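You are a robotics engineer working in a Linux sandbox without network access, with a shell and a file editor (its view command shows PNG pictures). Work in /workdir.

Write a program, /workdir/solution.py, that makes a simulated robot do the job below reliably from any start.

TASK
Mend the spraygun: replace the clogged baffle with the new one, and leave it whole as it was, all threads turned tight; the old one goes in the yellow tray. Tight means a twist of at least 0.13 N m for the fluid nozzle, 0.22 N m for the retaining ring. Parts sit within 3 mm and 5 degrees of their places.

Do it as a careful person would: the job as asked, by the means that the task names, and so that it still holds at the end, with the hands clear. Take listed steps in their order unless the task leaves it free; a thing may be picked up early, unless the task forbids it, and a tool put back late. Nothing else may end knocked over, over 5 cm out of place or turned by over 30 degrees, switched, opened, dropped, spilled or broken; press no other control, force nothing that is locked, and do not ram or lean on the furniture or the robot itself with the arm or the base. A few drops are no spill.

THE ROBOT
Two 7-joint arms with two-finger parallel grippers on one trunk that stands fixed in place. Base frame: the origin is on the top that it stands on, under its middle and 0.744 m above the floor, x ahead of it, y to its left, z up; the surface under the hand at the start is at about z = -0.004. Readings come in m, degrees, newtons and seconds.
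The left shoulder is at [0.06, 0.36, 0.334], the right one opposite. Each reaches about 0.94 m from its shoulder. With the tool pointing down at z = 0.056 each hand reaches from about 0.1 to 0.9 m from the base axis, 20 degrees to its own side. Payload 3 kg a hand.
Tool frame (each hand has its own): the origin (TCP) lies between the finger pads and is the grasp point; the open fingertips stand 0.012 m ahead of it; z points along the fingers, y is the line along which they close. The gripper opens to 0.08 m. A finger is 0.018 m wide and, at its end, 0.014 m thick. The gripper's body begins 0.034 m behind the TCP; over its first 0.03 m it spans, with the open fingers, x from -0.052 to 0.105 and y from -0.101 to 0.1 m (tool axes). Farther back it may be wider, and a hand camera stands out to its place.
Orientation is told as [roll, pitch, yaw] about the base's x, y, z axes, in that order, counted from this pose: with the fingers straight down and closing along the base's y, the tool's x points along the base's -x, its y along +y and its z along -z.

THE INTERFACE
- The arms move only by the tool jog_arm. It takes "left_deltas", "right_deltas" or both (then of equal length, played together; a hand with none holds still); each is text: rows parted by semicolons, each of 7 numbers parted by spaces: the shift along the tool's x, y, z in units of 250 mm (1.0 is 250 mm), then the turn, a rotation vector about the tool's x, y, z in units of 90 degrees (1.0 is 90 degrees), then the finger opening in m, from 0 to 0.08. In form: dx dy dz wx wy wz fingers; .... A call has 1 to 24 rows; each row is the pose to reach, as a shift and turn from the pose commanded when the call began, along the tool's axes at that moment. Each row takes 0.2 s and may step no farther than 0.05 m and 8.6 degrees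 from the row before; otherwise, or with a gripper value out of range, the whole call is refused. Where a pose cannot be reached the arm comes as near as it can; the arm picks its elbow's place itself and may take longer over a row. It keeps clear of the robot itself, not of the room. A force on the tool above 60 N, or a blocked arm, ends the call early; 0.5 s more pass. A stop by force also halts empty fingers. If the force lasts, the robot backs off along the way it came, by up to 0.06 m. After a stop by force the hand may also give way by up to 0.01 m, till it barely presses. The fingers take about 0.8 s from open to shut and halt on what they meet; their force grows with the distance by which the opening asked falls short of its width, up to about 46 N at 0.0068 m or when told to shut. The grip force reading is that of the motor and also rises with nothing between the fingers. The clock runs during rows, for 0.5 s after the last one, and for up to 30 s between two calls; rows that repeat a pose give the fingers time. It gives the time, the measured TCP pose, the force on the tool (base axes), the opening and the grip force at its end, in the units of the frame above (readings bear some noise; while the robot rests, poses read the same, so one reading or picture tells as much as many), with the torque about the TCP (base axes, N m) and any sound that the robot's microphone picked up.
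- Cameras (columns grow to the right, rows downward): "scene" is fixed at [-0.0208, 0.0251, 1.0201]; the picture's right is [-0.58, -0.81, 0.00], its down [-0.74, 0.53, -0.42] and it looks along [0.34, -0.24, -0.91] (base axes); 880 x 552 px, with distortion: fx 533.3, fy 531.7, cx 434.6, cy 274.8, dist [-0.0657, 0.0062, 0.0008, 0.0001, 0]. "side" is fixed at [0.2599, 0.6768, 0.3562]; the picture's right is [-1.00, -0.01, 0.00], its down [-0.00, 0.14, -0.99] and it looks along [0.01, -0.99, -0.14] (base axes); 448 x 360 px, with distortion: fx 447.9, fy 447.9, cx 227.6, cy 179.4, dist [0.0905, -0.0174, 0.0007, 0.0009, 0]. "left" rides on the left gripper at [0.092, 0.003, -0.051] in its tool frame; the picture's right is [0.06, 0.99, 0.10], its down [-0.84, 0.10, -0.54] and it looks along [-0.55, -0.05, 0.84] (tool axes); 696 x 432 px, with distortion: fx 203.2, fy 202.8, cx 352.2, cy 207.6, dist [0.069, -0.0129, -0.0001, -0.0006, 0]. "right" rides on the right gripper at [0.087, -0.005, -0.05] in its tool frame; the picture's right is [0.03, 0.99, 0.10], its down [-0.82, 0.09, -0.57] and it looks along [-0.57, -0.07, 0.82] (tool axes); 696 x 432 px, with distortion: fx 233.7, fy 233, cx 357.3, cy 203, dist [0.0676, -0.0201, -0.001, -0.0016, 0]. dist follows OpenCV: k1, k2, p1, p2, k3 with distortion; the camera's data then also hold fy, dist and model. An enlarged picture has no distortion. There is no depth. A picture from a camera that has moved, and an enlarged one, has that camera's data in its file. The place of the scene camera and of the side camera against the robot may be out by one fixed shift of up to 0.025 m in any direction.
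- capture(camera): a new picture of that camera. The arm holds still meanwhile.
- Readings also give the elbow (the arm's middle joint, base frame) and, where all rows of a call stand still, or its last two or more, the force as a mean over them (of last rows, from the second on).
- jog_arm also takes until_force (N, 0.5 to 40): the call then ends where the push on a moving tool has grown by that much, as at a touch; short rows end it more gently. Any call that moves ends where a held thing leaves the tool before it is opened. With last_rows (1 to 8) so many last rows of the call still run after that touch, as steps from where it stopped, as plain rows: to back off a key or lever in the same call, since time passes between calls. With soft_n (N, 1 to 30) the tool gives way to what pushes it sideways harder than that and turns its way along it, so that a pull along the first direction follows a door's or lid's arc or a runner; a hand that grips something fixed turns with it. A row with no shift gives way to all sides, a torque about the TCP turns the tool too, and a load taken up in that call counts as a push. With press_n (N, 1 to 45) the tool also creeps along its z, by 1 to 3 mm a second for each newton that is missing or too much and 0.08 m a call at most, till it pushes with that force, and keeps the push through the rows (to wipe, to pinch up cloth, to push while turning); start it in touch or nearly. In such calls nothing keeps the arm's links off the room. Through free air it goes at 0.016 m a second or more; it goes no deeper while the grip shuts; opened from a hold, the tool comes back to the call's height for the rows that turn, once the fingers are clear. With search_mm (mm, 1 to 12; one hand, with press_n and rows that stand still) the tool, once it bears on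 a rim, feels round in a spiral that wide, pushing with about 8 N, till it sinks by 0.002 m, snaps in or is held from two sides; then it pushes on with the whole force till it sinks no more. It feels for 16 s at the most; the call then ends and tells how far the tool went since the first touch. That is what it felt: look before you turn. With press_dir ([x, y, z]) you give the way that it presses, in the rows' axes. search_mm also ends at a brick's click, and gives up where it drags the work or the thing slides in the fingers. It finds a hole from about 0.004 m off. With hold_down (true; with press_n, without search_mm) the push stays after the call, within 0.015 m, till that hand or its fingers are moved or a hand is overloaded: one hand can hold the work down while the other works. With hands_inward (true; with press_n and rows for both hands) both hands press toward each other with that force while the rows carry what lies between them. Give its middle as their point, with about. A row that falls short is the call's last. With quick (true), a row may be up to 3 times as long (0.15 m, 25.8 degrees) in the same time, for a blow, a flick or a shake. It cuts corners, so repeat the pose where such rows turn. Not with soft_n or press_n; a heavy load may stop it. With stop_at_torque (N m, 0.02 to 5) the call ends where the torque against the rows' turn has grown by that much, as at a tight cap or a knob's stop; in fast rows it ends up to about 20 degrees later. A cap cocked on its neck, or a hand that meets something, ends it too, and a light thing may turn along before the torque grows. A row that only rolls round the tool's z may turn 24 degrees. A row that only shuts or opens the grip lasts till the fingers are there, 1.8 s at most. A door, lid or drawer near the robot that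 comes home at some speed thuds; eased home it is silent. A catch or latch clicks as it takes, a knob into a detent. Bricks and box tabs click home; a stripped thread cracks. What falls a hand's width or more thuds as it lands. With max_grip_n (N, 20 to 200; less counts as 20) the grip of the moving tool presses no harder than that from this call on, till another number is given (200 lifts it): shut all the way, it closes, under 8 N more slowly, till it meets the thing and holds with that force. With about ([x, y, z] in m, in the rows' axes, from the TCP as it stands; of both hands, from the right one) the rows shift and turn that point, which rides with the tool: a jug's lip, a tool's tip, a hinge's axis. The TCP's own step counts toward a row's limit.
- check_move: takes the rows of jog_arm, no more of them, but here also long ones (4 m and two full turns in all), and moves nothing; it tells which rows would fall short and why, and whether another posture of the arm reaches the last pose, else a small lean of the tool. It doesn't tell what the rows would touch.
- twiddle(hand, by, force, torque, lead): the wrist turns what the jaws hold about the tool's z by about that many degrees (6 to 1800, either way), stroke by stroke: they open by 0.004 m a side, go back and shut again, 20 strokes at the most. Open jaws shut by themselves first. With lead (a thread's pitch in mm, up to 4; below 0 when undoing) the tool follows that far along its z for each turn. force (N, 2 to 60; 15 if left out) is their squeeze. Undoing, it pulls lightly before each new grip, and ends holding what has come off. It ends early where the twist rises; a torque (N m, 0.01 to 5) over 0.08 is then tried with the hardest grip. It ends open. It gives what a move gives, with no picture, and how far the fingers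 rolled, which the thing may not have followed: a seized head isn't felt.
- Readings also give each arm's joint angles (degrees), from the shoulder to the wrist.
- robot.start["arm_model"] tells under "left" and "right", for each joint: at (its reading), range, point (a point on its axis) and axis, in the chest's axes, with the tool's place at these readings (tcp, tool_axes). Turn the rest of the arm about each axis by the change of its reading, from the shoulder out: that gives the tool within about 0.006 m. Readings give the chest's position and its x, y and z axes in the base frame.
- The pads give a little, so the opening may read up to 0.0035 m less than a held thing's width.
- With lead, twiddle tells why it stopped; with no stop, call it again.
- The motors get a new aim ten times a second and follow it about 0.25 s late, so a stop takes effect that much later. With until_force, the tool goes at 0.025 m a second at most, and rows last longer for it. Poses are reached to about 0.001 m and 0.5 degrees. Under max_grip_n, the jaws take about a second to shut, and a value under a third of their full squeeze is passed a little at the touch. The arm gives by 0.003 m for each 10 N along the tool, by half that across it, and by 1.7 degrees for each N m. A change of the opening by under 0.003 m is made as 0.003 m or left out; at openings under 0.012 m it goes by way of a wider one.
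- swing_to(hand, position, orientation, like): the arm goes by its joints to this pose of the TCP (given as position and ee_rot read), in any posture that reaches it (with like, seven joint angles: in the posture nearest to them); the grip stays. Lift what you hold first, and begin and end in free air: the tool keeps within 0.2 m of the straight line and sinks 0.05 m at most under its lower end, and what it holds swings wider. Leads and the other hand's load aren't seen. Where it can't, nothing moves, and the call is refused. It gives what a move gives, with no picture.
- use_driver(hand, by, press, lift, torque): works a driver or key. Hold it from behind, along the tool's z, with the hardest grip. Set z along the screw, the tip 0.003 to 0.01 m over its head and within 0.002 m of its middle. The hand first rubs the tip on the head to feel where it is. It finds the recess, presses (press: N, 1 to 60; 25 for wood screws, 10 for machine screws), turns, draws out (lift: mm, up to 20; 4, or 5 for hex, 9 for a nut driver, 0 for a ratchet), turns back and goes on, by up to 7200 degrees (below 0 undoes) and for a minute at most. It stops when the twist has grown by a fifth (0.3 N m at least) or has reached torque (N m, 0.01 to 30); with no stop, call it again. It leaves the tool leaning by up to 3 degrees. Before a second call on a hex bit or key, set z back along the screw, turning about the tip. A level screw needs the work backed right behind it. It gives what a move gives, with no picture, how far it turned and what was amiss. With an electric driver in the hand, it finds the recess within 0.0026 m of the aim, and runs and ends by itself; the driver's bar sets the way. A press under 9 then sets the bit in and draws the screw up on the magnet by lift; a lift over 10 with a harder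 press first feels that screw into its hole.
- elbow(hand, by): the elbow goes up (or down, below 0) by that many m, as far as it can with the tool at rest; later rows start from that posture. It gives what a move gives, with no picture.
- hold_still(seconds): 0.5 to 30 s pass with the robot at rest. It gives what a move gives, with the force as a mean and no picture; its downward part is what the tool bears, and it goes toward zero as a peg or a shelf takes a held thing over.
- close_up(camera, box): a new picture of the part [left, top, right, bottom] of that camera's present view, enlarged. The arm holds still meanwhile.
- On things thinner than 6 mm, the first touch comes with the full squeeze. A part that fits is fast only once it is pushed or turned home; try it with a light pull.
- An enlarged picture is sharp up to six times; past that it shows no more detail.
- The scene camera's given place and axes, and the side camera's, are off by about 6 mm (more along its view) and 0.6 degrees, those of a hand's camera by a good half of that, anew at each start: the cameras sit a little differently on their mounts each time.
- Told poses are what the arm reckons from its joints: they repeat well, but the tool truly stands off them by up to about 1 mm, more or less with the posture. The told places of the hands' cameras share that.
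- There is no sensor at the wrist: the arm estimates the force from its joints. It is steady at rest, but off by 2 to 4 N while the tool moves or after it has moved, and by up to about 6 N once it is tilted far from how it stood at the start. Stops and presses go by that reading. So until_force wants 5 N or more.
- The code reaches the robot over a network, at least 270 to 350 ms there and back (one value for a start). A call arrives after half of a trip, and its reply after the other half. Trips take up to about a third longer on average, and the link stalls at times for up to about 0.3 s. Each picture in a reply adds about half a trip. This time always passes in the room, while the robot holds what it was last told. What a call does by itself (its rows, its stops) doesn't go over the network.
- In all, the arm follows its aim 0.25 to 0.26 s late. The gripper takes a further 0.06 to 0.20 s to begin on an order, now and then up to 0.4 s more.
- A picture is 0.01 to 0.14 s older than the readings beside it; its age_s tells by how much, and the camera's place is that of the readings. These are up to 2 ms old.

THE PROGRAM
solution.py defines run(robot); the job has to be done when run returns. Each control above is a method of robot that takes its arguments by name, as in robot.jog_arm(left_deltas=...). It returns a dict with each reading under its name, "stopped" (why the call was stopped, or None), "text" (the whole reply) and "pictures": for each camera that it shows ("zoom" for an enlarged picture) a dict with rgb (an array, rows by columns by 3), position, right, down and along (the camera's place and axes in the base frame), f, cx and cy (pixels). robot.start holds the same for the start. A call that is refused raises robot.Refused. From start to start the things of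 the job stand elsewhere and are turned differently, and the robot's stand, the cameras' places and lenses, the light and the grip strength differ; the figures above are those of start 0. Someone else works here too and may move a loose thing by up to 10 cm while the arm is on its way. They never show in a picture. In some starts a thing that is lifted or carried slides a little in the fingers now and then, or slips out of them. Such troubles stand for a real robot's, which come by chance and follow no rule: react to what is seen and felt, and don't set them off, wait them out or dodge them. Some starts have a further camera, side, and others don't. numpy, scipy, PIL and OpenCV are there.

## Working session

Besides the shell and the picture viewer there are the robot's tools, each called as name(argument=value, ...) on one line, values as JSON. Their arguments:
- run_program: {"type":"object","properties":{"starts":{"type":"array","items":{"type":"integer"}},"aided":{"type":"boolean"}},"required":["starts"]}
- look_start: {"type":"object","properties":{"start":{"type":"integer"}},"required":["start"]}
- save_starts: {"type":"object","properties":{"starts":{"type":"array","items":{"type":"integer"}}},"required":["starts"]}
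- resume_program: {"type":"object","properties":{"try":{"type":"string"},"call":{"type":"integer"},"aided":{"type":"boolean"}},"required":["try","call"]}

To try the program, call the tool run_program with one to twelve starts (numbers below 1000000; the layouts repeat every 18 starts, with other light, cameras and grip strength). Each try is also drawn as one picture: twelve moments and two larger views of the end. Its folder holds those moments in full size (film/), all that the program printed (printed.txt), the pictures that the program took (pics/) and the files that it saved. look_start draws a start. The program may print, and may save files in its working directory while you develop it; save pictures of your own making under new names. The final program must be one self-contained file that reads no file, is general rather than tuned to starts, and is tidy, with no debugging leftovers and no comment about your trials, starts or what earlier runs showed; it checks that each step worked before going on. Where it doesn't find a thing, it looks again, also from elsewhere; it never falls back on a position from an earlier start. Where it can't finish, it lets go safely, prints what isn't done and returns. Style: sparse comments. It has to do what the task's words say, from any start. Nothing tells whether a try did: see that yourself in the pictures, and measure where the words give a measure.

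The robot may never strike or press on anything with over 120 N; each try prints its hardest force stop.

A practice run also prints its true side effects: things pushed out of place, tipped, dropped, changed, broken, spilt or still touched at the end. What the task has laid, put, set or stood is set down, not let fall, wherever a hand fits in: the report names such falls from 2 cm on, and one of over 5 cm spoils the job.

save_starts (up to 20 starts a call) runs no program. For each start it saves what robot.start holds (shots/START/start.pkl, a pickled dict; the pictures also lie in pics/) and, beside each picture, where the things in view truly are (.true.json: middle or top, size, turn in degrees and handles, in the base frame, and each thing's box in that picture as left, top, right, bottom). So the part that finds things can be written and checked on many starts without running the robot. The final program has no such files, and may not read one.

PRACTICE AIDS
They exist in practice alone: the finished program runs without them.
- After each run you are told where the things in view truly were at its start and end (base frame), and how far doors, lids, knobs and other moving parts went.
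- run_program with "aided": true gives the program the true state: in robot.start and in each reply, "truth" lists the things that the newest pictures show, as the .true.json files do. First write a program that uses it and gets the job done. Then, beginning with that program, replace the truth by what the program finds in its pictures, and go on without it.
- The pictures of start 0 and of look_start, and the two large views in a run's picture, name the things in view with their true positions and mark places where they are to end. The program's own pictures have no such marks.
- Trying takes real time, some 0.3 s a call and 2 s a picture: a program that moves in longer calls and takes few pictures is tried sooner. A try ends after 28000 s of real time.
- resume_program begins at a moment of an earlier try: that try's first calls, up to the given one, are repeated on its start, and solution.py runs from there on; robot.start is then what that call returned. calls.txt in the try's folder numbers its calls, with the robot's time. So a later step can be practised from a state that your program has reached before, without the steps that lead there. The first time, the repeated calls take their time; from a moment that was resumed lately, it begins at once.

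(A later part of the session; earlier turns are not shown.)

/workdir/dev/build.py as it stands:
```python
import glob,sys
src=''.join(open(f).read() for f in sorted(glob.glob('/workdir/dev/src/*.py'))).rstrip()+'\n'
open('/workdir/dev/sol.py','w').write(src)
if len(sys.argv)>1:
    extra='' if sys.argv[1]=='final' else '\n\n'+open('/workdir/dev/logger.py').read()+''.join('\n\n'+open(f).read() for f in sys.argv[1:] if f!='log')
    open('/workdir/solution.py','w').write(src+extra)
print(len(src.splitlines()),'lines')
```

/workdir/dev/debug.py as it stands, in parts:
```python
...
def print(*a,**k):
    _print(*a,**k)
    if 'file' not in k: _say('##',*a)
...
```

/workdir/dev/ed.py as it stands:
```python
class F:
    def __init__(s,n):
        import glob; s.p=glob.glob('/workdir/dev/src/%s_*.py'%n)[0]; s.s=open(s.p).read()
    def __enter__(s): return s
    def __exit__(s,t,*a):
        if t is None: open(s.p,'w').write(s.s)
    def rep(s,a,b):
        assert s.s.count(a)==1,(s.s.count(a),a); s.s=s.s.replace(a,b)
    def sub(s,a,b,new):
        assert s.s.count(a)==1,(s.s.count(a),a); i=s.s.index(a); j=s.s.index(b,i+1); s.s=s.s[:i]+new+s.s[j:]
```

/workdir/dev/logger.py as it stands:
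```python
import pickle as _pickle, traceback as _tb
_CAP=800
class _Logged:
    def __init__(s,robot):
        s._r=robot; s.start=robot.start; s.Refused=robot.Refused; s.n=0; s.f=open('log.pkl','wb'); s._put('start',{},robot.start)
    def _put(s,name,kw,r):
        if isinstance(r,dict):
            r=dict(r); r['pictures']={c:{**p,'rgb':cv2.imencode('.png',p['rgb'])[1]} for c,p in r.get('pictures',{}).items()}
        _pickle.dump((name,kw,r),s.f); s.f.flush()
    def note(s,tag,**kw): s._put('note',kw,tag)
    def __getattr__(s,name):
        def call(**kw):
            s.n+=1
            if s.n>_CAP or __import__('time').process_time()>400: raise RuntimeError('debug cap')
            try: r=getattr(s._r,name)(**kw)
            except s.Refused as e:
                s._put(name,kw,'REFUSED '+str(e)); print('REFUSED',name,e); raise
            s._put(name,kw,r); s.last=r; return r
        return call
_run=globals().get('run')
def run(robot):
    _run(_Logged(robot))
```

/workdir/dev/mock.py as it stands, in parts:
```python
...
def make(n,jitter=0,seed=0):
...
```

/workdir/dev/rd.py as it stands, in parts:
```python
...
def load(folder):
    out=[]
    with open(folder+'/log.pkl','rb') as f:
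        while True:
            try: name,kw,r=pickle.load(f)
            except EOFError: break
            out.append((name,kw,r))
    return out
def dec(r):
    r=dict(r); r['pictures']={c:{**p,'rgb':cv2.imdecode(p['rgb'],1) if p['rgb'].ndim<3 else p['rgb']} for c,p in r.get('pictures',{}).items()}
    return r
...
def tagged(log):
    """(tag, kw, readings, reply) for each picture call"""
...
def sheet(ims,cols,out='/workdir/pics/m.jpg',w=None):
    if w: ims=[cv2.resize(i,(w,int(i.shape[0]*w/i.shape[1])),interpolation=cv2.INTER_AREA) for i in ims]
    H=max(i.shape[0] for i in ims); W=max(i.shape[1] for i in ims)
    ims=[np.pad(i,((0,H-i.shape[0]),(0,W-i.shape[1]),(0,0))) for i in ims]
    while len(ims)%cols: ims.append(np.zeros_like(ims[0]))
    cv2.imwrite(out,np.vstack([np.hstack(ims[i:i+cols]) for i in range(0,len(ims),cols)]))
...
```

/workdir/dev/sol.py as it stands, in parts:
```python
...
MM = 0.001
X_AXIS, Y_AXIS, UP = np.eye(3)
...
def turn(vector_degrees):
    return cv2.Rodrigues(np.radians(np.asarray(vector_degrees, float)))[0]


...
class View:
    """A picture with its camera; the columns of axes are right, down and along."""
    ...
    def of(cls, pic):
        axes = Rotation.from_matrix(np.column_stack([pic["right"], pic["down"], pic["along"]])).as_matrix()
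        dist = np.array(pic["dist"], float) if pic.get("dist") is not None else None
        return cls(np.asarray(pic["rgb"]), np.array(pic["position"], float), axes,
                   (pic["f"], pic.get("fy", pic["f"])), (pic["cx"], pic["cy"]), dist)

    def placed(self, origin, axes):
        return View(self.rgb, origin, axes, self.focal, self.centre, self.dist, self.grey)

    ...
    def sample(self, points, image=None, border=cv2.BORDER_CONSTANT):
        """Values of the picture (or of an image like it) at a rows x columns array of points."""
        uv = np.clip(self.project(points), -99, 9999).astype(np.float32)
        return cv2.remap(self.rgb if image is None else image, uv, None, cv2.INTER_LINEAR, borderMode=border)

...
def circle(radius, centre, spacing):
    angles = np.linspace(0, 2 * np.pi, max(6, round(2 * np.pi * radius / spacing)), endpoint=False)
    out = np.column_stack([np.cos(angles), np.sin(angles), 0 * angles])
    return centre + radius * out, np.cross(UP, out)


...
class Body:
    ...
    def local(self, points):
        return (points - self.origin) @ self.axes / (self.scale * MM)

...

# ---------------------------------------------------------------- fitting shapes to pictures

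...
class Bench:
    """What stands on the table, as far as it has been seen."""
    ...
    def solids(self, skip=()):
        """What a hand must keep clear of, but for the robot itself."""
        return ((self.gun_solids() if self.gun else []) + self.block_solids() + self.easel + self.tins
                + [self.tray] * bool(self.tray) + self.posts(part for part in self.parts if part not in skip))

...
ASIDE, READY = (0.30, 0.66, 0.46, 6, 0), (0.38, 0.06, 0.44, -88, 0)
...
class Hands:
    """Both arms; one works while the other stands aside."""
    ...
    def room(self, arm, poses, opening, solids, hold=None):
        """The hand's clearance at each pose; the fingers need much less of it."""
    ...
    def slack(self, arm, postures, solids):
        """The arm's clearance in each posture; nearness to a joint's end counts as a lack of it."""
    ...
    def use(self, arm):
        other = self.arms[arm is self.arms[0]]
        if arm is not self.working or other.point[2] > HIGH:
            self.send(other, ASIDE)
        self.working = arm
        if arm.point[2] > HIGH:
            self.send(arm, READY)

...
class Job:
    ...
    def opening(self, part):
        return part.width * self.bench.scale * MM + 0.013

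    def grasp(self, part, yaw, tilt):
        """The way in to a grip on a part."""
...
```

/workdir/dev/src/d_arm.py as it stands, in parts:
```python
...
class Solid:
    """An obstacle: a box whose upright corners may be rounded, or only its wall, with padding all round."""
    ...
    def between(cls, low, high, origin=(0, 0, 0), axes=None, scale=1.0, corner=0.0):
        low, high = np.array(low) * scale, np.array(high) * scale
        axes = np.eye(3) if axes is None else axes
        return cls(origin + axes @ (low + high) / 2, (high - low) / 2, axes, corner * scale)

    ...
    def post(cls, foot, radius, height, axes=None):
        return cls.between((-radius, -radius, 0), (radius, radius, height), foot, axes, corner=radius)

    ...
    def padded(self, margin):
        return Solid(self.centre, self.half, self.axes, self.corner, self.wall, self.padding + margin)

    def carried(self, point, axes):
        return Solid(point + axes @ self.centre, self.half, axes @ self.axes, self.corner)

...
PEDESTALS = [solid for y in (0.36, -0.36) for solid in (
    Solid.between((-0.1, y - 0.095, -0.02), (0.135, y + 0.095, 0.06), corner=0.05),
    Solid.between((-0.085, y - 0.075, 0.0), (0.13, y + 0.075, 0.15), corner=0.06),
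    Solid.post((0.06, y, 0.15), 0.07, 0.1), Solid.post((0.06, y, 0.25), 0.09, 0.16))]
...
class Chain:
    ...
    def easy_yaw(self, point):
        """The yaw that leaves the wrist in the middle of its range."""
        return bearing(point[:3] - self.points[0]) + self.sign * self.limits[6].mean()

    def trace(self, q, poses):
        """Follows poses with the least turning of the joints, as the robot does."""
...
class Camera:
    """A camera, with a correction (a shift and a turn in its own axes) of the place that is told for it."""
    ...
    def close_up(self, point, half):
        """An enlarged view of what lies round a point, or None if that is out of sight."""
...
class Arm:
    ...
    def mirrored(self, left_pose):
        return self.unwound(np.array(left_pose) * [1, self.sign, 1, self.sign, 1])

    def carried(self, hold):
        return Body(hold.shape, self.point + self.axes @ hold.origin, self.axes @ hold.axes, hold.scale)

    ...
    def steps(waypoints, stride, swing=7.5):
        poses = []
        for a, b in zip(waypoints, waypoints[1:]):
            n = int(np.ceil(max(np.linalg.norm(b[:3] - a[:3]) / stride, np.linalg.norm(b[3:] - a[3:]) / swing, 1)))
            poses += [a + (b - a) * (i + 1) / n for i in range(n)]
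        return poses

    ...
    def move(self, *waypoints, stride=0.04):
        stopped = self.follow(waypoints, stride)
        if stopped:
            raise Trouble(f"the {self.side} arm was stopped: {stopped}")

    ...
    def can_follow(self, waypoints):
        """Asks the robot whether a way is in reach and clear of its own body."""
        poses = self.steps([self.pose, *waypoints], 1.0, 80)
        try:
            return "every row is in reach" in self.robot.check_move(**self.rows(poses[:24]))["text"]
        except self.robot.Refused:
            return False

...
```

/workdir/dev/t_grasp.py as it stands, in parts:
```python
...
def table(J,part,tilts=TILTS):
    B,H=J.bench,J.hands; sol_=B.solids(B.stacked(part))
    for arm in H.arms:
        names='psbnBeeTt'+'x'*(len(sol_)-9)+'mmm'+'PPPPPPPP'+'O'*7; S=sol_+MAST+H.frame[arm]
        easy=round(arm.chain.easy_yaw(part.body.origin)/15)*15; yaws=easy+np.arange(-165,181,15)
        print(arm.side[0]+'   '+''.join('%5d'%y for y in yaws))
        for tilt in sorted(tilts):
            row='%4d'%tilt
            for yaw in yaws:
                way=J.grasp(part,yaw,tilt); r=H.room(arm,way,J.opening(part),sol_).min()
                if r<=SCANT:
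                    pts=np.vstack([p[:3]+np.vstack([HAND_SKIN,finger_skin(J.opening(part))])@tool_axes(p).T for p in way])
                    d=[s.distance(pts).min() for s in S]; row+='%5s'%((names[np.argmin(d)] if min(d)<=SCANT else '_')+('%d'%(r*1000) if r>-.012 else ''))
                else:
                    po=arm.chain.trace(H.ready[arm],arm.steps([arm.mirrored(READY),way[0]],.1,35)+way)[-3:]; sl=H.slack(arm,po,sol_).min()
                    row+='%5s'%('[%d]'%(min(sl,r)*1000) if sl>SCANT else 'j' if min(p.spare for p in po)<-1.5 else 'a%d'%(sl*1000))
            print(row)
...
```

```bash
cd /workdir/dev; python3 - <<'E'
from ed import F
with F('d') as f:
    f.rep('(0.135, y + 0.095, 0.06), corner=0.05)','(0.135, y + 0.095, 0.04), corner=0.05)')
    f.rep('FOOTPLATES = [','''KEPT_CLEAR = [Solid.post((0.06, y, 0.04), 0.099, 0.37) for y in (0.36, -0.36)]
FOOTPLATES = [''')
with F('f') as f:
    f.rep('[solid.padded(0.008) for solid in PEDESTALS] + [','PEDESTALS + KEPT_CLEAR + [')
with F('d') as f:
    f.sub('    def padded(','    def carried(self, point','')
E
cd ..; python3 dev/build.py; sed -i "s/'psbnBeeTt'+'x'\*(len(sol_)-9)+'mmm'+'PPPPPPPP'/'pssbbbbbnBeeTt'+'x'*(len(sol_)-14)+'mmm'+'PPPPPPPPKK'/" dev/t_grasp.py; cat > /tmp/t.py <<'E'
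import sys; sys.path.insert(0,'/workdir/dev')
from mock import *
for n in range(18):
    R,J,B=make(n); B.ring.body=B.cap.body=None; H=J.hands; part=B.new; S=B.solids([part]); out=[]
    for arm in H.arms:
        ways=[J.grasp(part,y,t) for y in arm.chain.easy_yaw(part.body.origin)+np.arange(-165,166,7.5) for t in list(range(-30,62,6))]
        rooms=np.concatenate([H.room(arm,np.vstack(ways[i:i+100]),J.opening(part),S).reshape(-1,3).min(1) for i in range(0,len(ways),100)])
        ok=[]
        for r,way in zip(rooms,ways):
            if r>0:
                po=arm.chain.trace(H.ready[arm],arm.steps([arm.mirrored(READY),way[0]],.1,35)+way)[-3:]; sl=H.slack(arm,po,S).min()
                ok.append((round(min(r,sl)*1000),-abs(round(way[0][4])),round(way[0][3]),round(way[0][4]),round(r*1000),round(sl*1000)))
        ok.sort(reverse=True); out.append('%s n=%d %s'%(arm.side[0],sum(o[0]>3 for o in ok),[o[2:] for o in ok[:2]]))
    print(n,B.gun.local(part.body.origin)[:2].round(),*out)
E
python3 /tmp/t.py
```

```text
1984 lines
0 [ 246. -204.] l n=7 [(-130, -30, 9, 11), (-115, -24, 7, 40)] r n=0 [(47, 48, 1, 16), (40, 48, 1, 14)]
1 [166. -86.] l n=80 [(-259, 0, 20, 41), (-267, 0, 20, 41)] r n=14 [(72, 24, 12, 11), (64, 24, 11, 12)]
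2 [-30.  45.] l n=19 [(-169, -30, 12, 47), (-162, -30, 11, 48)] r n=21 [(189, -30, 12, 49), (197, -30, 11, 48)]
3 [ 174. -173.] l n=77 [(-246, 18, 20, 27), (-253, 18, 20, 29)] r n=27 [(10, 48, 15, 18), (18, 42, 13, 16)]
4 [148.  64.] l n=157 [(44, 18, 20, 43), (36, 18, 20, 42)] r n=162 [(200, -12, 20, 41), (223, -18, 20, 26)]
5 [ -8. -39.] l n=0 [(-208, 54, 0, -19), (-6, -30, 3, -685)] r n=0 [(-27, -30, 0, -20), (153, 54, 0, -20)]
6 [-33. -39.] l n=13 [(-143, -30, 8, 37), (-151, -30, 8, 39)] r n=13 [(214, -30, 8, 36), (207, -30, 8, 38)]
7 [216. -92.] l n=18 [(-95, -30, 14, 38), (-103, -24, 13, 44)] r n=12 [(37, 42, 8, 12), (29, 42, 7, 11)]
8 [273.  -2.] l n=47 [(-268, 18, 20, 21), (-276, 18, 20, 21)] r n=108 [(-1, 30, 20, 24), (-8, 30, 20, 24)]
9 [133. -63.] l n=4 [(-170, -12, 9, 14), (-177, -12, 7, 14)] r n=5 [(175, 0, 9, 17), (182, 0, 8, 17)]
10 [ 23. -96.] l n=170 [(-165, 0, 20, 30), (-172, 0, 20, 29)] r n=145 [(202, -12, 20, 24), (195, -12, 20, 24)]
11 [190. -32.] l n=158 [(33, 6, 20, 54), (25, 6, 20, 54)] r n=178 [(27, 6, 20, 46), (20, 6, 20, 46)]
12 [131. 105.] l n=74 [(-142, 18, 20, 20), (-149, 18, 20, 24)] r n=70 [(58, 6, 19, 45), (185, 12, 19, 29)]
13 [161. -88.] l n=5 [(-156, -12, 9, 35), (-156, -6, 12, 8)] r n=0 [(55, 30, 6, 2), (63, 30, 7, 1)]
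14 [ 24. -96.] l n=0 [(36, 6, 3, 7), (-39, 0, 1, 32)] r n=1 [(38, 0, 5, 26), (158, 12, 2, 7)]
15 [ 111. -140.] l n=6 [(-49, 18, 7, 7), (-57, 18, 6, 8)] r n=0 [(-21, 36, 1, 0), (69, 6, 8, -5)]
16 [ 58. -97.] l n=50 [(8, 0, 20, 28), (23, 6, 20, 39)] r n=37 [(23, 6, 20, 18), (16, 6, 19, 18)]
17 [ 73. -72.] l n=8 [(-136, 30, 6, 17), (-8, -6, 5, 14)] r n=1 [(172, 30, 5, 6), (179, 30, 5, 3)]
```

```bash
cd /workdir && cat > dev/collect3.py <<'E'
def run(robot):
    robot=_Logged(robot)
    hands=Hands(robot,Bench()); arm=hands.arms[0]
    hands.use(arm)
    for p in ((0.22,0.0,0.34,-180,0),(0.08,0.14,0.25,-180,0)):
        p=np.array(p,float)
        if arm.can_follow([p]): arm.move(p)
        arm.camera.close_up(np.array([0,0,0.07]),0.13)
    arm.move(np.array((0.3,0.1,0.4,-90,0.)))
    Camera(robot,'side').close_up(np.array([0,0,0.07]),0.15)
E
python3 dev/build.py dev/collect3.py
```

```text
1984 lines
```

run_program(starts=[0], aided=true)

```text
start 0: the program ran to its end; ended at 17 s after 9 calls; force stops 0; side effects: none; picture: runs/029_start0/film.png
truly, at the start (base frame, m): baffle middle [0.107, -0.232, 0.002], turned -63.0 degrees; air cap middle [0.299, 0.026, 0.159], turned -87.0 degrees; retaining ring middle [0.299, 0.026, 0.138], turned -87.0 degrees; yellow tray top [0.174, -0.162, 0.0], turned 98.0 degrees; leaflet middle [0.584, -0.147, 0.135], turned -100.0 degrees
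truly, at the end (base frame, m): baffle middle [0.107, -0.232, 0.002], turned -63.0 degrees; air cap middle [0.299, 0.026, 0.159], turned -87.0 degrees; retaining ring middle [0.299, 0.026, 0.138], turned -87.0 degrees; yellow tray top [0.174, -0.162, 0.0], turned 98.0 degrees
```

```bash
cd /workdir && cat > /tmp/t.py <<'E'
import sys; sys.path.insert(0,'/workdir/dev')
from sol import *
from rd import *
log=load('runs/029_start0'); ims=[]
for i,(tag,tk,rd,kw,r) in enumerate(tagged(log)):
    v=View.of(dec(r)['pictures']['zoom']); k=2.4
    if i==2: v=v.placed(v.origin+[0.0065,0,-0.0145],v.axes)
    xs=np.arange(-130,130,1/k); ys=np.arange(130,-130,-1/k)+(80 if i==2 else 0)
    P=(xs[None,:,None]*X_AXIS+ys[:,None,None]*(UP if i==2 else Y_AXIS)+UP*(0 if i==2 else 115))*MM
    im=(255*(v.sample(P)[...,::-1]/255.)**.55).astype('u1').copy()
    for x in range(-200,220,20):
        for y in range(-200,220,20): cv2.circle(im,(int((x+130)*k),int((ys[0]-y)*k)),1,(0,0,255),-1)
        cv2.putText(im,str(x),(int((x+130)*k)-8,10),0,.35,(0,0,255)); cv2.putText(im,str(x),(0,int((ys[0]-x)*k)+4),0,.35,(0,0,255))
    ims.append(im)
sheet(ims,3)
E
python3 /tmp/t.py
```

```text
(no output)
```

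View /workdir/pics/m.jpg

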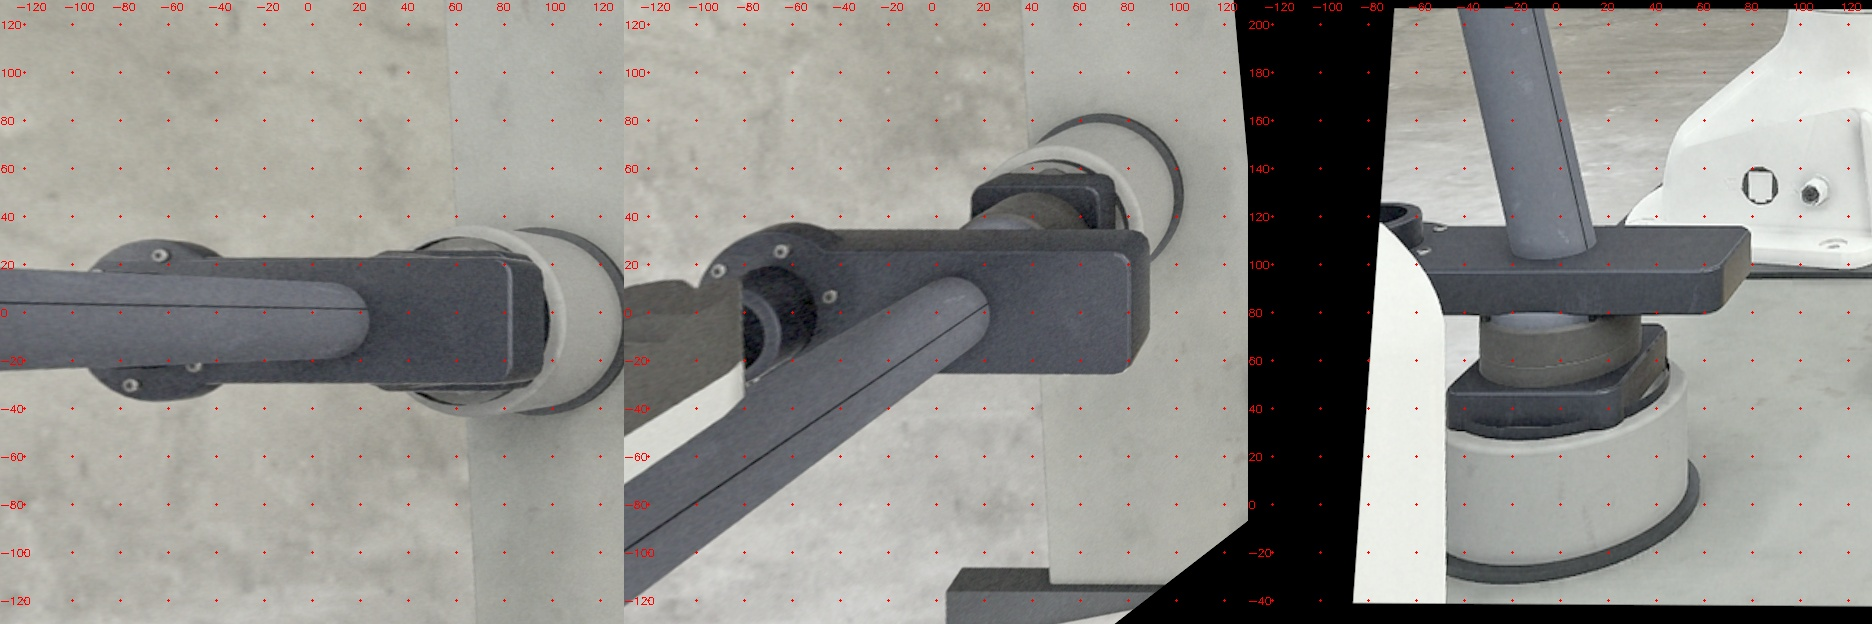

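```bash
cd /workdir/dev; python3 - <<'E'
from ed import F
with F('d') as f:
    f.sub('MAST = [','PEDESTALS =','''MAST = [Solid.post((0, 0, -0.02), 0.055, 0.062), Solid.post((0, 0, 0.04), 0.047, 0.05),
        Solid.between((-0.108, -0.029, 0.085), (0.076, 0.029, 0.11)),
        Solid.post((-0.002, 0, 0.1), 0.02, 1.0, turn(Y_AXIS * -10.5))]
''')
E
cd ..; python3 dev/build.py; sed -i "s/'mmm'/'mmmm'/" dev/t_grasp.py; cat > /tmp/t.py <<'E'
import sys; sys.path.insert(0,'/workdir/dev')
from mock import *
R,J,B=make(5); H=J.hands
print(H.arms[0].chain.limits.T)
for arm,y,t in((H.arms[0],-6,-30),(H.arms[1],-20,-30),(H.arms[0],-200,54),(H.arms[1],153,54)):
    way=J.grasp(B.new,y,t)
    for st in((.1,35),(.02,7)):
        po=arm.chain.trace(H.ready[arm],arm.steps([arm.mirrored(READY),way[0]],*st)+way)
        print(arm.side,y,t,[(p.q.round(),round(p.spare)) for p in po[-3::2]])
R,J,B=make(10); H=J.hands; arm=H.arms[1]
way=J.grasp(B.ring,135,0); po=arm.chain.trace(H.ready[arm],arm.steps([arm.mirrored(READY),way[0]],.03,10)+way); print([(p.q.round(1),round(p.spare,1)) for p in po[-3:]],H.slack(arm,po[-3:],[]))
E
python3 /tmp/t.py; grep -E "twiddle|reach_for" runs/026_start10/debug.txt | head -3
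```

```text
1984 lines
[[-164.  -99. -164.    6. -164.  -33. -209.]
 [ 164.   99.  164.  174.  164.  179.  119.]]
left -6 -30 [(array([-420.,  -19.,  483.,  149.,  -59.,   12.,  117.]), -332), (array([-424.,  -40.,  494.,  140.,  -49.,    1.,  123.]), -330)]
left -6 -30 [(array([ 13.,  32.,  58., 141., -92.,  52., 139.]), -20), (array([  18.,   43.,   49.,  135., -102.,   53.,  142.]), -23)]
right -20 -30 [(array([ 14., -24.,  72., 168.,  14.,  17.,  93.]), -13), (array([-51., -37., 127., 163., -11.,  -1., 111.]), 6)]
right -20 -30 [(array([-26., -32., 110., 165.,   3.,  11., 101.]), 9), (array([-51., -39., 131., 162.,   3.,  -1., 102.]), 12)]
left -200 54 [(array([  59.,   21.,   21.,  147., -109.,   53.,  -21.]), 25), (array([  58.,   32.,   17.,  139., -119.,   56.,  -16.]), 24)]
left -200 54 [(array([  62.,   22.,   19.,  146., -111.,   55.,  -18.]), 26), (array([  60.,   32.,   15.,  139., -118.,   55.,  -16.]), 24)]
right 153 54 [(array([ 54.,  21.,  27., 148., -69.,  67., -11.]), 25), (array([ 53.,  29.,  21., 146., -80.,  65.,  -5.]), 26)]
right 153 54 [(array([ 60.,  21.,  22., 148., -68.,  65., -11.]), 26), (array([ 58.,  29.,  16., 146., -78.,  63.,  -5.]), 26)]
[(array([ 74.3, -47.1,  15.1, 174.6,  13.9,  52.4, -58.9]), np.float64(-0.6)), (array([ 74.5, -44.9,  15.6, 175.9,  14.5,  48.9, -59. ]), np.float64(-2.0)), (array([ 75.3, -33.3,  17.6, 180.7,  17.1,  32.7, -59.3]), np.float64(-8.8))] [ 0.005  0.002 -0.012]
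```

```bash
cd /workdir && ls dev dev/src && wc -l dev/src/* && cat dev/src/a_geometry.py dev/src/b_shapes.py
```

```text
dev:
__pycache__
build.py
cal1.py
cal2.py
checks.py
collect1.py
collect2.py
collect3.py
debug.py
ed.py
ikfit.py
lib.py
logger.py
mock.py
mont.py
pr.sh
rd.py
selffit.py
shapefit.py
sol.py
src
src_v1
src_v2
t_grasp.py
t_hand.py
t_survey.py
truths.pkl
tw.py

dev/src:
a_geometry.py
b_shapes.py
c_fitting.py
d_arm.py
e_bench.py
f_hands.py
g_job.py
  161 dev/src/a_geometry.py
  228 dev/src/b_shapes.py
  129 dev/src/c_fitting.py
  397 dev/src/d_arm.py
  230 dev/src/e_bench.py
  211 dev/src/f_hands.py
  628 dev/src/g_job.py
 1984 total
"""Mend the spray gun: strip its head, swap the baffle, and build the head up again.

A hand pose is (x, y, z, yaw, tilt): the jaws always close level, and tilt leans the hand about them.
"""
from collections import namedtuple
from itertools import islice

import cv2
import numpy as np
from scipy import ndimage, optimize
from scipy.spatial import ConvexHull, KDTree
from scipy.spatial.transform import Rotation

MM = 0.001
X_AXIS, Y_AXIS, UP = np.eye(3)
FINGERS_DOWN = np.diag([-1.0, 1.0, -1.0])


class Trouble(Exception):
    """A step did not work."""


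# ---------------------------------------------------------------- geometry

def unit(v):
    return v / np.maximum(np.linalg.norm(v, axis=-1, keepdims=True), 1e-12)


def wrap(degrees, period=360.0):
    return (degrees + period / 2) % period - period / 2


def heading(degrees):
    return np.array([np.cos(np.radians(degrees)), np.sin(np.radians(degrees)), 0.0])


def bearing(v):
    return np.degrees(np.arctan2(v[1], v[0]))


def level_gap(a, b):
    return np.hypot(a[0] - b[0], a[1] - b[1])


def turn(vector_degrees):
    return cv2.Rodrigues(np.radians(np.asarray(vector_degrees, float)))[0]


def turn_vector(matrix):
    return Rotation.from_matrix(matrix).as_rotvec(degrees=True)


def make_pose(point, yaw, tilt=0.0):
    return np.array([*point, yaw, tilt], float)


def tool_axes(pose):
    return turn(UP * pose[3]) @ FINGERS_DOWN @ turn(Y_AXIS * pose[4])


def shifted(pose, shift):
    return make_pose(pose[:3] + shift, *pose[3:])


def at_height(pose, z):
    return shifted(pose, UP * (z - pose[2]))


def grid(*ranges):
    return np.stack(np.meshgrid(*ranges, indexing="ij"), -1).reshape(-1, len(ranges))


def along_edges(corners, spacing, closed=True):
    """Points along a polygon's sides, and the sides' directions there."""
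    corners = np.asarray(corners, float)
    ends = np.roll(corners, -1, axis=0)
    points, tangents = [], []
    for a, b in list(zip(corners, ends))[:None if closed else -1]:
        n = max(2, round(np.linalg.norm(b - a) / spacing))
        points.append(a + np.outer((np.arange(n) + 0.5) / n, b - a))
        tangents.append(np.tile(unit(b - a), (n, 1)))
    return np.vstack(points), np.vstack(tangents)


class View:
    """A picture with its camera; the columns of axes are right, down and along."""

    def __init__(self, rgb, origin, axes, focal, centre, dist=None, grey=None):
        self.rgb, self.origin, self.axes = rgb, origin, axes
        self.focal, self.centre, self.dist, self.grey = np.asarray(focal), np.asarray(centre), dist, grey

    @classmethod
    def of(cls, pic):
        axes = Rotation.from_matrix(np.column_stack([pic["right"], pic["down"], pic["along"]])).as_matrix()
        dist = np.array(pic["dist"], float) if pic.get("dist") is not None else None
        return cls(np.asarray(pic["rgb"]), np.array(pic["position"], float), axes,
                   (pic["f"], pic.get("fy", pic["f"])), (pic["cx"], pic["cy"]), dist)

    def placed(self, origin, axes):
        return View(self.rgb, origin, axes, self.focal, self.centre, self.dist, self.grey)

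    @property
    def size(self):
        return np.array(self.rgb.shape[1::-1])

    def project(self, points):
        local = (np.asarray(points) - self.origin) @ self.axes
        depth = np.maximum(local[..., 2], 1e-4)
        x, y = local[..., 0] / depth, local[..., 1] / depth
        if self.dist is not None:
            k1, k2, p1, p2, k3 = self.dist
            x, y = np.clip(x, -9, 9), np.clip(y, -9, 9)
            r2 = np.minimum(x * x + y * y, 3.5)
            gain = 1 + r2 * (k1 + r2 * (k2 + r2 * k3))
            x, y = (x * gain + 2 * p1 * x * y + p2 * (r2 + 2 * x * x),
                    y * gain + p1 * (r2 + 2 * y * y) + 2 * p2 * x * y)
        return np.stack([x, y], -1) * self.focal + self.centre

    def shows(self, points, border=0):
        uv = self.project(points)
        return np.all((uv >= border) & (uv <= self.size - 1 - border), axis=-1)

    def range_to(self, point):
        return np.linalg.norm(point - self.origin)

    def sample(self, points, image=None, border=cv2.BORDER_CONSTANT):
        """Values of the picture (or of an image like it) at a rows x columns array of points."""
        uv = np.clip(self.project(points), -99, 9999).astype(np.float32)
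        return cv2.remap(self.rgb if image is None else image, uv, None, cv2.INTER_LINEAR, borderMode=border)

    def tones(self, points):
        """Hue, saturation and brightness at a rows x columns array of points; the table is grey and 1."""
        return cv2.cvtColor((self.sample(points) / self.grey).astype(np.float32), cv2.COLOR_RGB2HSV)

    def without(self, solids):
        """The view with the solids blacked out."""
        rgb = self.rgb.copy()
        for solid in solids:
            points = solid.filling()
            ahead = unit(points - self.origin) @ self.axes[:, 2] > 0.2
            if ahead.sum() > 2:
                cv2.fillConvexPoly(rgb, cv2.convexHull(self.project(points[ahead]).astype(np.int32)), (0, 0, 0))
        return View(rgb, self.origin, self.axes, self.focal, self.centre, self.dist, self.grey)

    def facing(self, point, half, pixel):
        """The same sight by an ideal camera aimed at the point, with pixels of a given size there."""
        n = 2 * round(half / pixel)
        along = unit(point - self.origin)
        right = unit(np.cross(self.axes[:, 1], along))
        down = np.cross(along, right)
        steps = (np.arange(n) - (n - 1) / 2) * pixel
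        plane = point + steps[None, :, None] * right + steps[:, None, None] * down
        shrink = np.linalg.norm(self.project(point + right * pixel) - self.project(point))
        image = self.rgb.astype(np.float32)
        if shrink > 1.2:
            image = cv2.GaussianBlur(image, (0, 0), 0.4 * min(shrink, 12))
        return View(self.sample(plane, image, cv2.BORDER_REPLICATE), self.origin,
                    np.column_stack([right, down, along]), [self.range_to(point) / pixel] * 2,
                    [(n - 1) / 2] * 2, grey=self.grey)


# ---------------------------------------------------------------- shapes

def circle(radius, centre, spacing):
    angles = np.linspace(0, 2 * np.pi, max(6, round(2 * np.pi * radius / spacing)), endpoint=False)
    out = np.column_stack([np.cos(angles), np.sin(angles), 0 * angles])
    return centre + radius * out, np.cross(UP, out)


def joined(curves):
    return tuple(np.vstack(column) for column in zip(*curves))


class Shape:
    """Turned parts, in mm: anticlockwise outlines of (radius, height), drawn lines and convex lumps."""

    CELL, SPACING = 0.2, 1.2

    def __init__(self, outlines, lines=(), lumps=()):
        self.outlines = [np.array(outline, float) for outline in outlines]
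        self.lines, self.lumps = list(lines), list(lumps)
        corners = np.vstack(self.outlines)
        self.radius, self.low = corners[:, 0].max(), corners[:, 1].min()
        self.high = max([corners[:, 1].max()] + [lump[:, 2].max() for lump in lumps])
        curves = [circle(r, UP * z, self.SPACING) for r, z in np.unique(corners, axis=0) if r > 0] + self.lines
        for lump in self.lumps:
            curves += [along_edges(lump[:4], self.SPACING), along_edges(lump[4:], self.SPACING)]
            curves += [along_edges(lump[i::4], self.SPACING, closed=False) for i in range(4)]
        self.creases = joined(curves)
        self.skin = np.vstack([circle(r, UP * z, 5)[0] for outline in self.outlines
                               for r, z in along_edges(outline, 4)[0]])
        self.planes = [ConvexHull(lump).equations for lump in self.lumps]
        section = np.zeros(self.cells(self.radius, self.high)[::-1] + 3, np.uint8)
        for outline in self.outlines:
            cv2.fillPoly(section, [self.cells(*outline.T).T.astype(np.int32)], 1)
        self.section = cv2.erode(section, np.ones((3, 3))) > 0

    @classmethod
    def stack(cls, *layers):
        return cls([outline + (0, z) for shape, z in layers for outline in shape.outlines],
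                   [(points + UP * z, tangents) for shape, z in layers for points, tangents in shape.lines],
                   [lump + UP * z for shape, z in layers for lump in shape.lumps])

    def cells(self, r, z):
        return np.rint([r / self.CELL, (z - self.low) / self.CELL + 2]).astype(int)

    def contains(self, points):
        column, row = self.cells(np.hypot(points[..., 0], points[..., 1]), points[..., 2])
        rows, columns = self.section.shape
        inside = self.section[np.clip(row, 0, rows - 1), np.minimum(column, columns - 1)]
        for planes in self.planes:
            inside |= (points @ planes[:, :3].T + planes[:, 3]).max(-1) < -0.15
        return inside

    def edges(self, eye):
        """Points and tangents of the creases and contours that can be seen from the eye."""
        curves = [self.creases]
        for outline in self.outlines:
            for (r0, z0), (r1, z1) in zip(outline, np.roll(outline, -1, axis=0)):
                cosine = (r0 + (r1 - r0) * (eye[2] - z0) / max(z1 - z0, 1e-6)) / max(np.hypot(*eye[:2]), 1e-6)
                if z1 - z0 > 1.5 and abs(cosine) < 1:
                    for side in (-1, 1):
                        out = heading(bearing(eye) + side * np.degrees(np.arccos(cosine)))
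                        curves.append(along_edges([r0 * out + UP * z0, r1 * out + UP * z1], self.SPACING, False))
        points, tangents = joined(curves)
        seen = self.seen(points, eye)
        return points[seen], tangents[seen]

    def seen(self, points, eye):
        marches = points[:, None] + unit(eye - points)[:, None] * np.geomspace(0.5, 55, 45)[:, None]
        return ~self.contains(marches).any(1)


class Wire:
    """A shape of lines alone, in mm."""

    def __init__(self, curves):
        self.creases = joined(curves)
        points = self.creases[0]
        self.radius, self.low, self.high = np.hypot(*points[:, :2].T).max(), points[:, 2].min(), points[:, 2].max()
        self.skin = points * [0.8, 0.8, 1]

    def edges(self, eye):
        return self.creases

    def seen(self, points, eye):
        return np.ones(len(points), bool)


class Body:
    """A shape at a place."""

    def __init__(self, shape, origin, axes=None, scale=1.0):
        self.shape, self.origin, self.scale = shape, np.array(origin, float), scale
        self.axes = np.eye(3) if axes is None else axes

    def world(self, points):
        return self.origin + np.asarray(points) @ self.axes.T * self.scale * MM

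    def local(self, points):
        return (points - self.origin) @ self.axes / (self.scale * MM)

    def contains(self, points):
        return self.shape.contains(self.local(points))

    def on_axis(self, height):
        return self.world(UP * height)

    @property
    def middle(self):
        return self.on_axis((self.shape.low + self.shape.high) / 2)

    @property
    def reach(self):
        return np.hypot(self.shape.radius, (self.shape.high - self.shape.low) / 2) * self.scale * MM

    @property
    def yaw(self):
        return bearing(self.axes[:, 0])

    @property
    def lean(self):
        return np.degrees(np.arccos(np.clip(self.axes[2, 2], -1, 1)))

    @property
    def bottom(self):
        return self.world(self.shape.creases[0])[:, 2].min()

    def moved(self, shift=(0, 0, 0), twist=(0, 0, 0), growth=0.0):
        """Shifted, and turned and grown about its middle."""
        rotation, middle = turn(twist), self.middle
        return Body(self.shape, middle + shift + rotation @ (self.origin - middle) * (1 + growth),
                    rotation @ self.axes, self.scale * (1 + growth))

    def edges(self, view, screens=()):
        """The edges, in the shape's own frame, that are in the picture and behind no screen; none of them twice."""
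        points, tangents = self.shape.edges(self.local(view.origin))
        world = self.world(points)
        seen = view.shows(world, 3)
        marches = world[:, None] + unit(view.origin - world)[:, None] * np.geomspace(0.001, 0.08, 30)[:, None]
        for screen in screens:
            seen &= ~screen.contains(marches).any(1)
        near = 0.55 * MM * view.focal[0] / view.range_to(self.middle)
        for first, second in sorted(KDTree(view.project(world)).query_pairs(near)):
            seen[second] &= not seen[first]
        return points[seen], tangents[seen]


def horn(side):
    return np.array([(side * x, y, z) for x, y, z in [
        (4.55, -4, 21.8), (11, -4, 21.8), (11, 4, 21.8), (4.55, 4, 21.8),
        (7.75, -2.7, 29.9), (10.5, -2.7, 29.9), (10.5, 2.7, 29.9), (7.75, 2.7, 29.9)]])


NECK_SHAPE = Shape([[(3.9, -14), (15.75, -14), (15.75, -10.5), (14.5, -10.5), (14.5, -1.2), (13.4, 0), (6.6, 0),
                     (6.6, 7), (5.65, 8), (3.9, 8)]])
BAFFLE_SHAPE = Shape([[(7.1, 0), (12.35, 0), (12.35, 10.3), (7.1, 10.3)]],
                     [circle(1.05, 9.9 * heading(a) + UP * z, 1.2) for a in range(0, 360, 30) for z in (0, 10.3)])
NOZZLE_SHAPE = Shape([[(0, 0.2), (2.6, 0.2), (3.6, 1.2), (3.6, 8.7), (9.27, 8.7), (9.27, 11), (8.4, 11), (8.4, 21),
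                       (6.3, 21), (1.1, 28.8), (0, 28.8)]])
CAP_SHAPE = Shape([[(10, 0), (13.8, 0), (13.8, 2.6), (12.2, 2.6), (12.2, 20.35), (10.85, 21.8), (2.5, 21.8),
                    (10, 13)]], lumps=[horn(1), horn(-1)])
RING_SHAPE = Shape([[(15.2, 0), (18.6, 0), (19.35, 0.9), (19.35, 20.6), (18.95, 21.9), (17.65, 23.4), (12.85, 23.4),
                     (12.85, 20.5), (15.2, 20.5)]])
BLOCK_SHAPE = Wire([along_edges(side * np.array(line), 2, closed=False) for side in (-1, 1) for line in (
    [(-22.5, 16.6, 0), (22.5, 16.6, 0)], [(25.75, -13.5, 0), (25.75, 13.5, 0)])]
    + [circle(4.7, 0 * UP, 0.7), circle(2.9, (19.1, 0, 1.1), 2), circle(2.9, (-19.1, 0, 1.1), 2)])
PAD_SHAPES = {side: Wire([along_edges(np.array(line) * [1, side, 1], 0.8, closed=False) for line in (
    [(8.85, 8.6, -5.4), (8.85, 8.6, 7)], [(-8.3, 7.65, -6.5), (8.3, 7.65, -6.5)], [(8.4, 1, 8.8), (8.4, 7.6, 8.8)],
    [(-8.85, 0, 0), (-8.85, 0, -6.4), (-8.85, 7.2, -6.4)], [(8.85, 0, -6.4), (8.85, 7.2, -6.4)])]) for side in (-1, 1)}


class Colour(namedtuple("Colour", "hue span saturation brightness")):
    def mask(self, tones):
        hue, saturation, brightness = np.moveaxis(tones, -1, 0)
        return ((np.abs(wrap(hue - self.hue)) <= self.span) & (saturation == np.clip(saturation, *self.saturation))
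                & (brightness == np.clip(brightness, *self.brightness)))


BLUE = Colour(215, 28, (0.42, 1), (0.05, 9))
BRASS = Colour(40, 26, (0.38, 1), (0.1, 9))
YELLOW = Colour(44, 16, (0.5, 1), (0.3, 9))
RED = Colour(0, 30, (0.28, 1), (0.1, 9))
WOOD = Colour(35, 50, (0.18, 1), (0.4, 9))
WHITE = Colour(0, 180, (0, 0.3), (1.1, 9))
STEEL = Colour(0, 180, (0, 0.45), (0.02, 9))
DARK = Colour(0, 180, (0, 0.5), (0.02, 0.62))
BARE = Colour(0, 180, (0, 0.14), (0.68, 1.25))

Thread = namedtuple("Thread", "pitch length torque")


class Part:
    """A thing to be found, and where it was last seen. Sizes are in mm, for a gun of scale 1.

    The jaws take it across width, down to the height tip. It bears on its face at the height foot, and
    belongs at the height seat on the gun. It looks the same after a turn by period, and can rest at the leans.
    """

    def __init__(self, name, shape, colour, width=0.0, tip=0.0, foot=0.0, seat=0.0, period=0, leans=(0,),
                 thread=None, grip=35):
        self.name, self.shape, self.colour, self.thread, self.grip = name, shape, colour, thread, grip
        self.width, self.tip, self.foot, self.seat, self.period, self.leans = width, tip, foot, seat, period, leans
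        self.body = self.hold = None
        self.fallen = False

    def spun(self, body):
        step = 10 if self.period < 90 else 15
        return [body.moved(twist=body.axes[:, 2] * spin) for spin in range(0, max(self.period, 1), step)]

    def seen_as(self, body):
        """Takes a new sighting; of the turns that look alike, the one nearest to the last is meant."""
        spin = turn_vector(body.axes.T @ self.body.axes)[2]
        self.body = body.moved(twist=body.axes[:, 2] * (spin - wrap(spin, self.period or 1)))

    def resting(self, point, scale):
        """The ways in which it can lie with its middle over a point of a floor."""
        bodies = []
        for lean in self.leans:
            body = Body(self.shape, point, turn(Y_AXIS * lean), scale)
            body = body.moved([*(point - body.middle)[:2], point[2] - body.bottom])
            if lean % 180:
                rolled = self.spun(body)[::4]
                bodies += [other.moved(twist=UP * yaw) for other in rolled for yaw in range(0, 360, 15)]
            else:
                bodies += self.spun(body)
        return bodies
```

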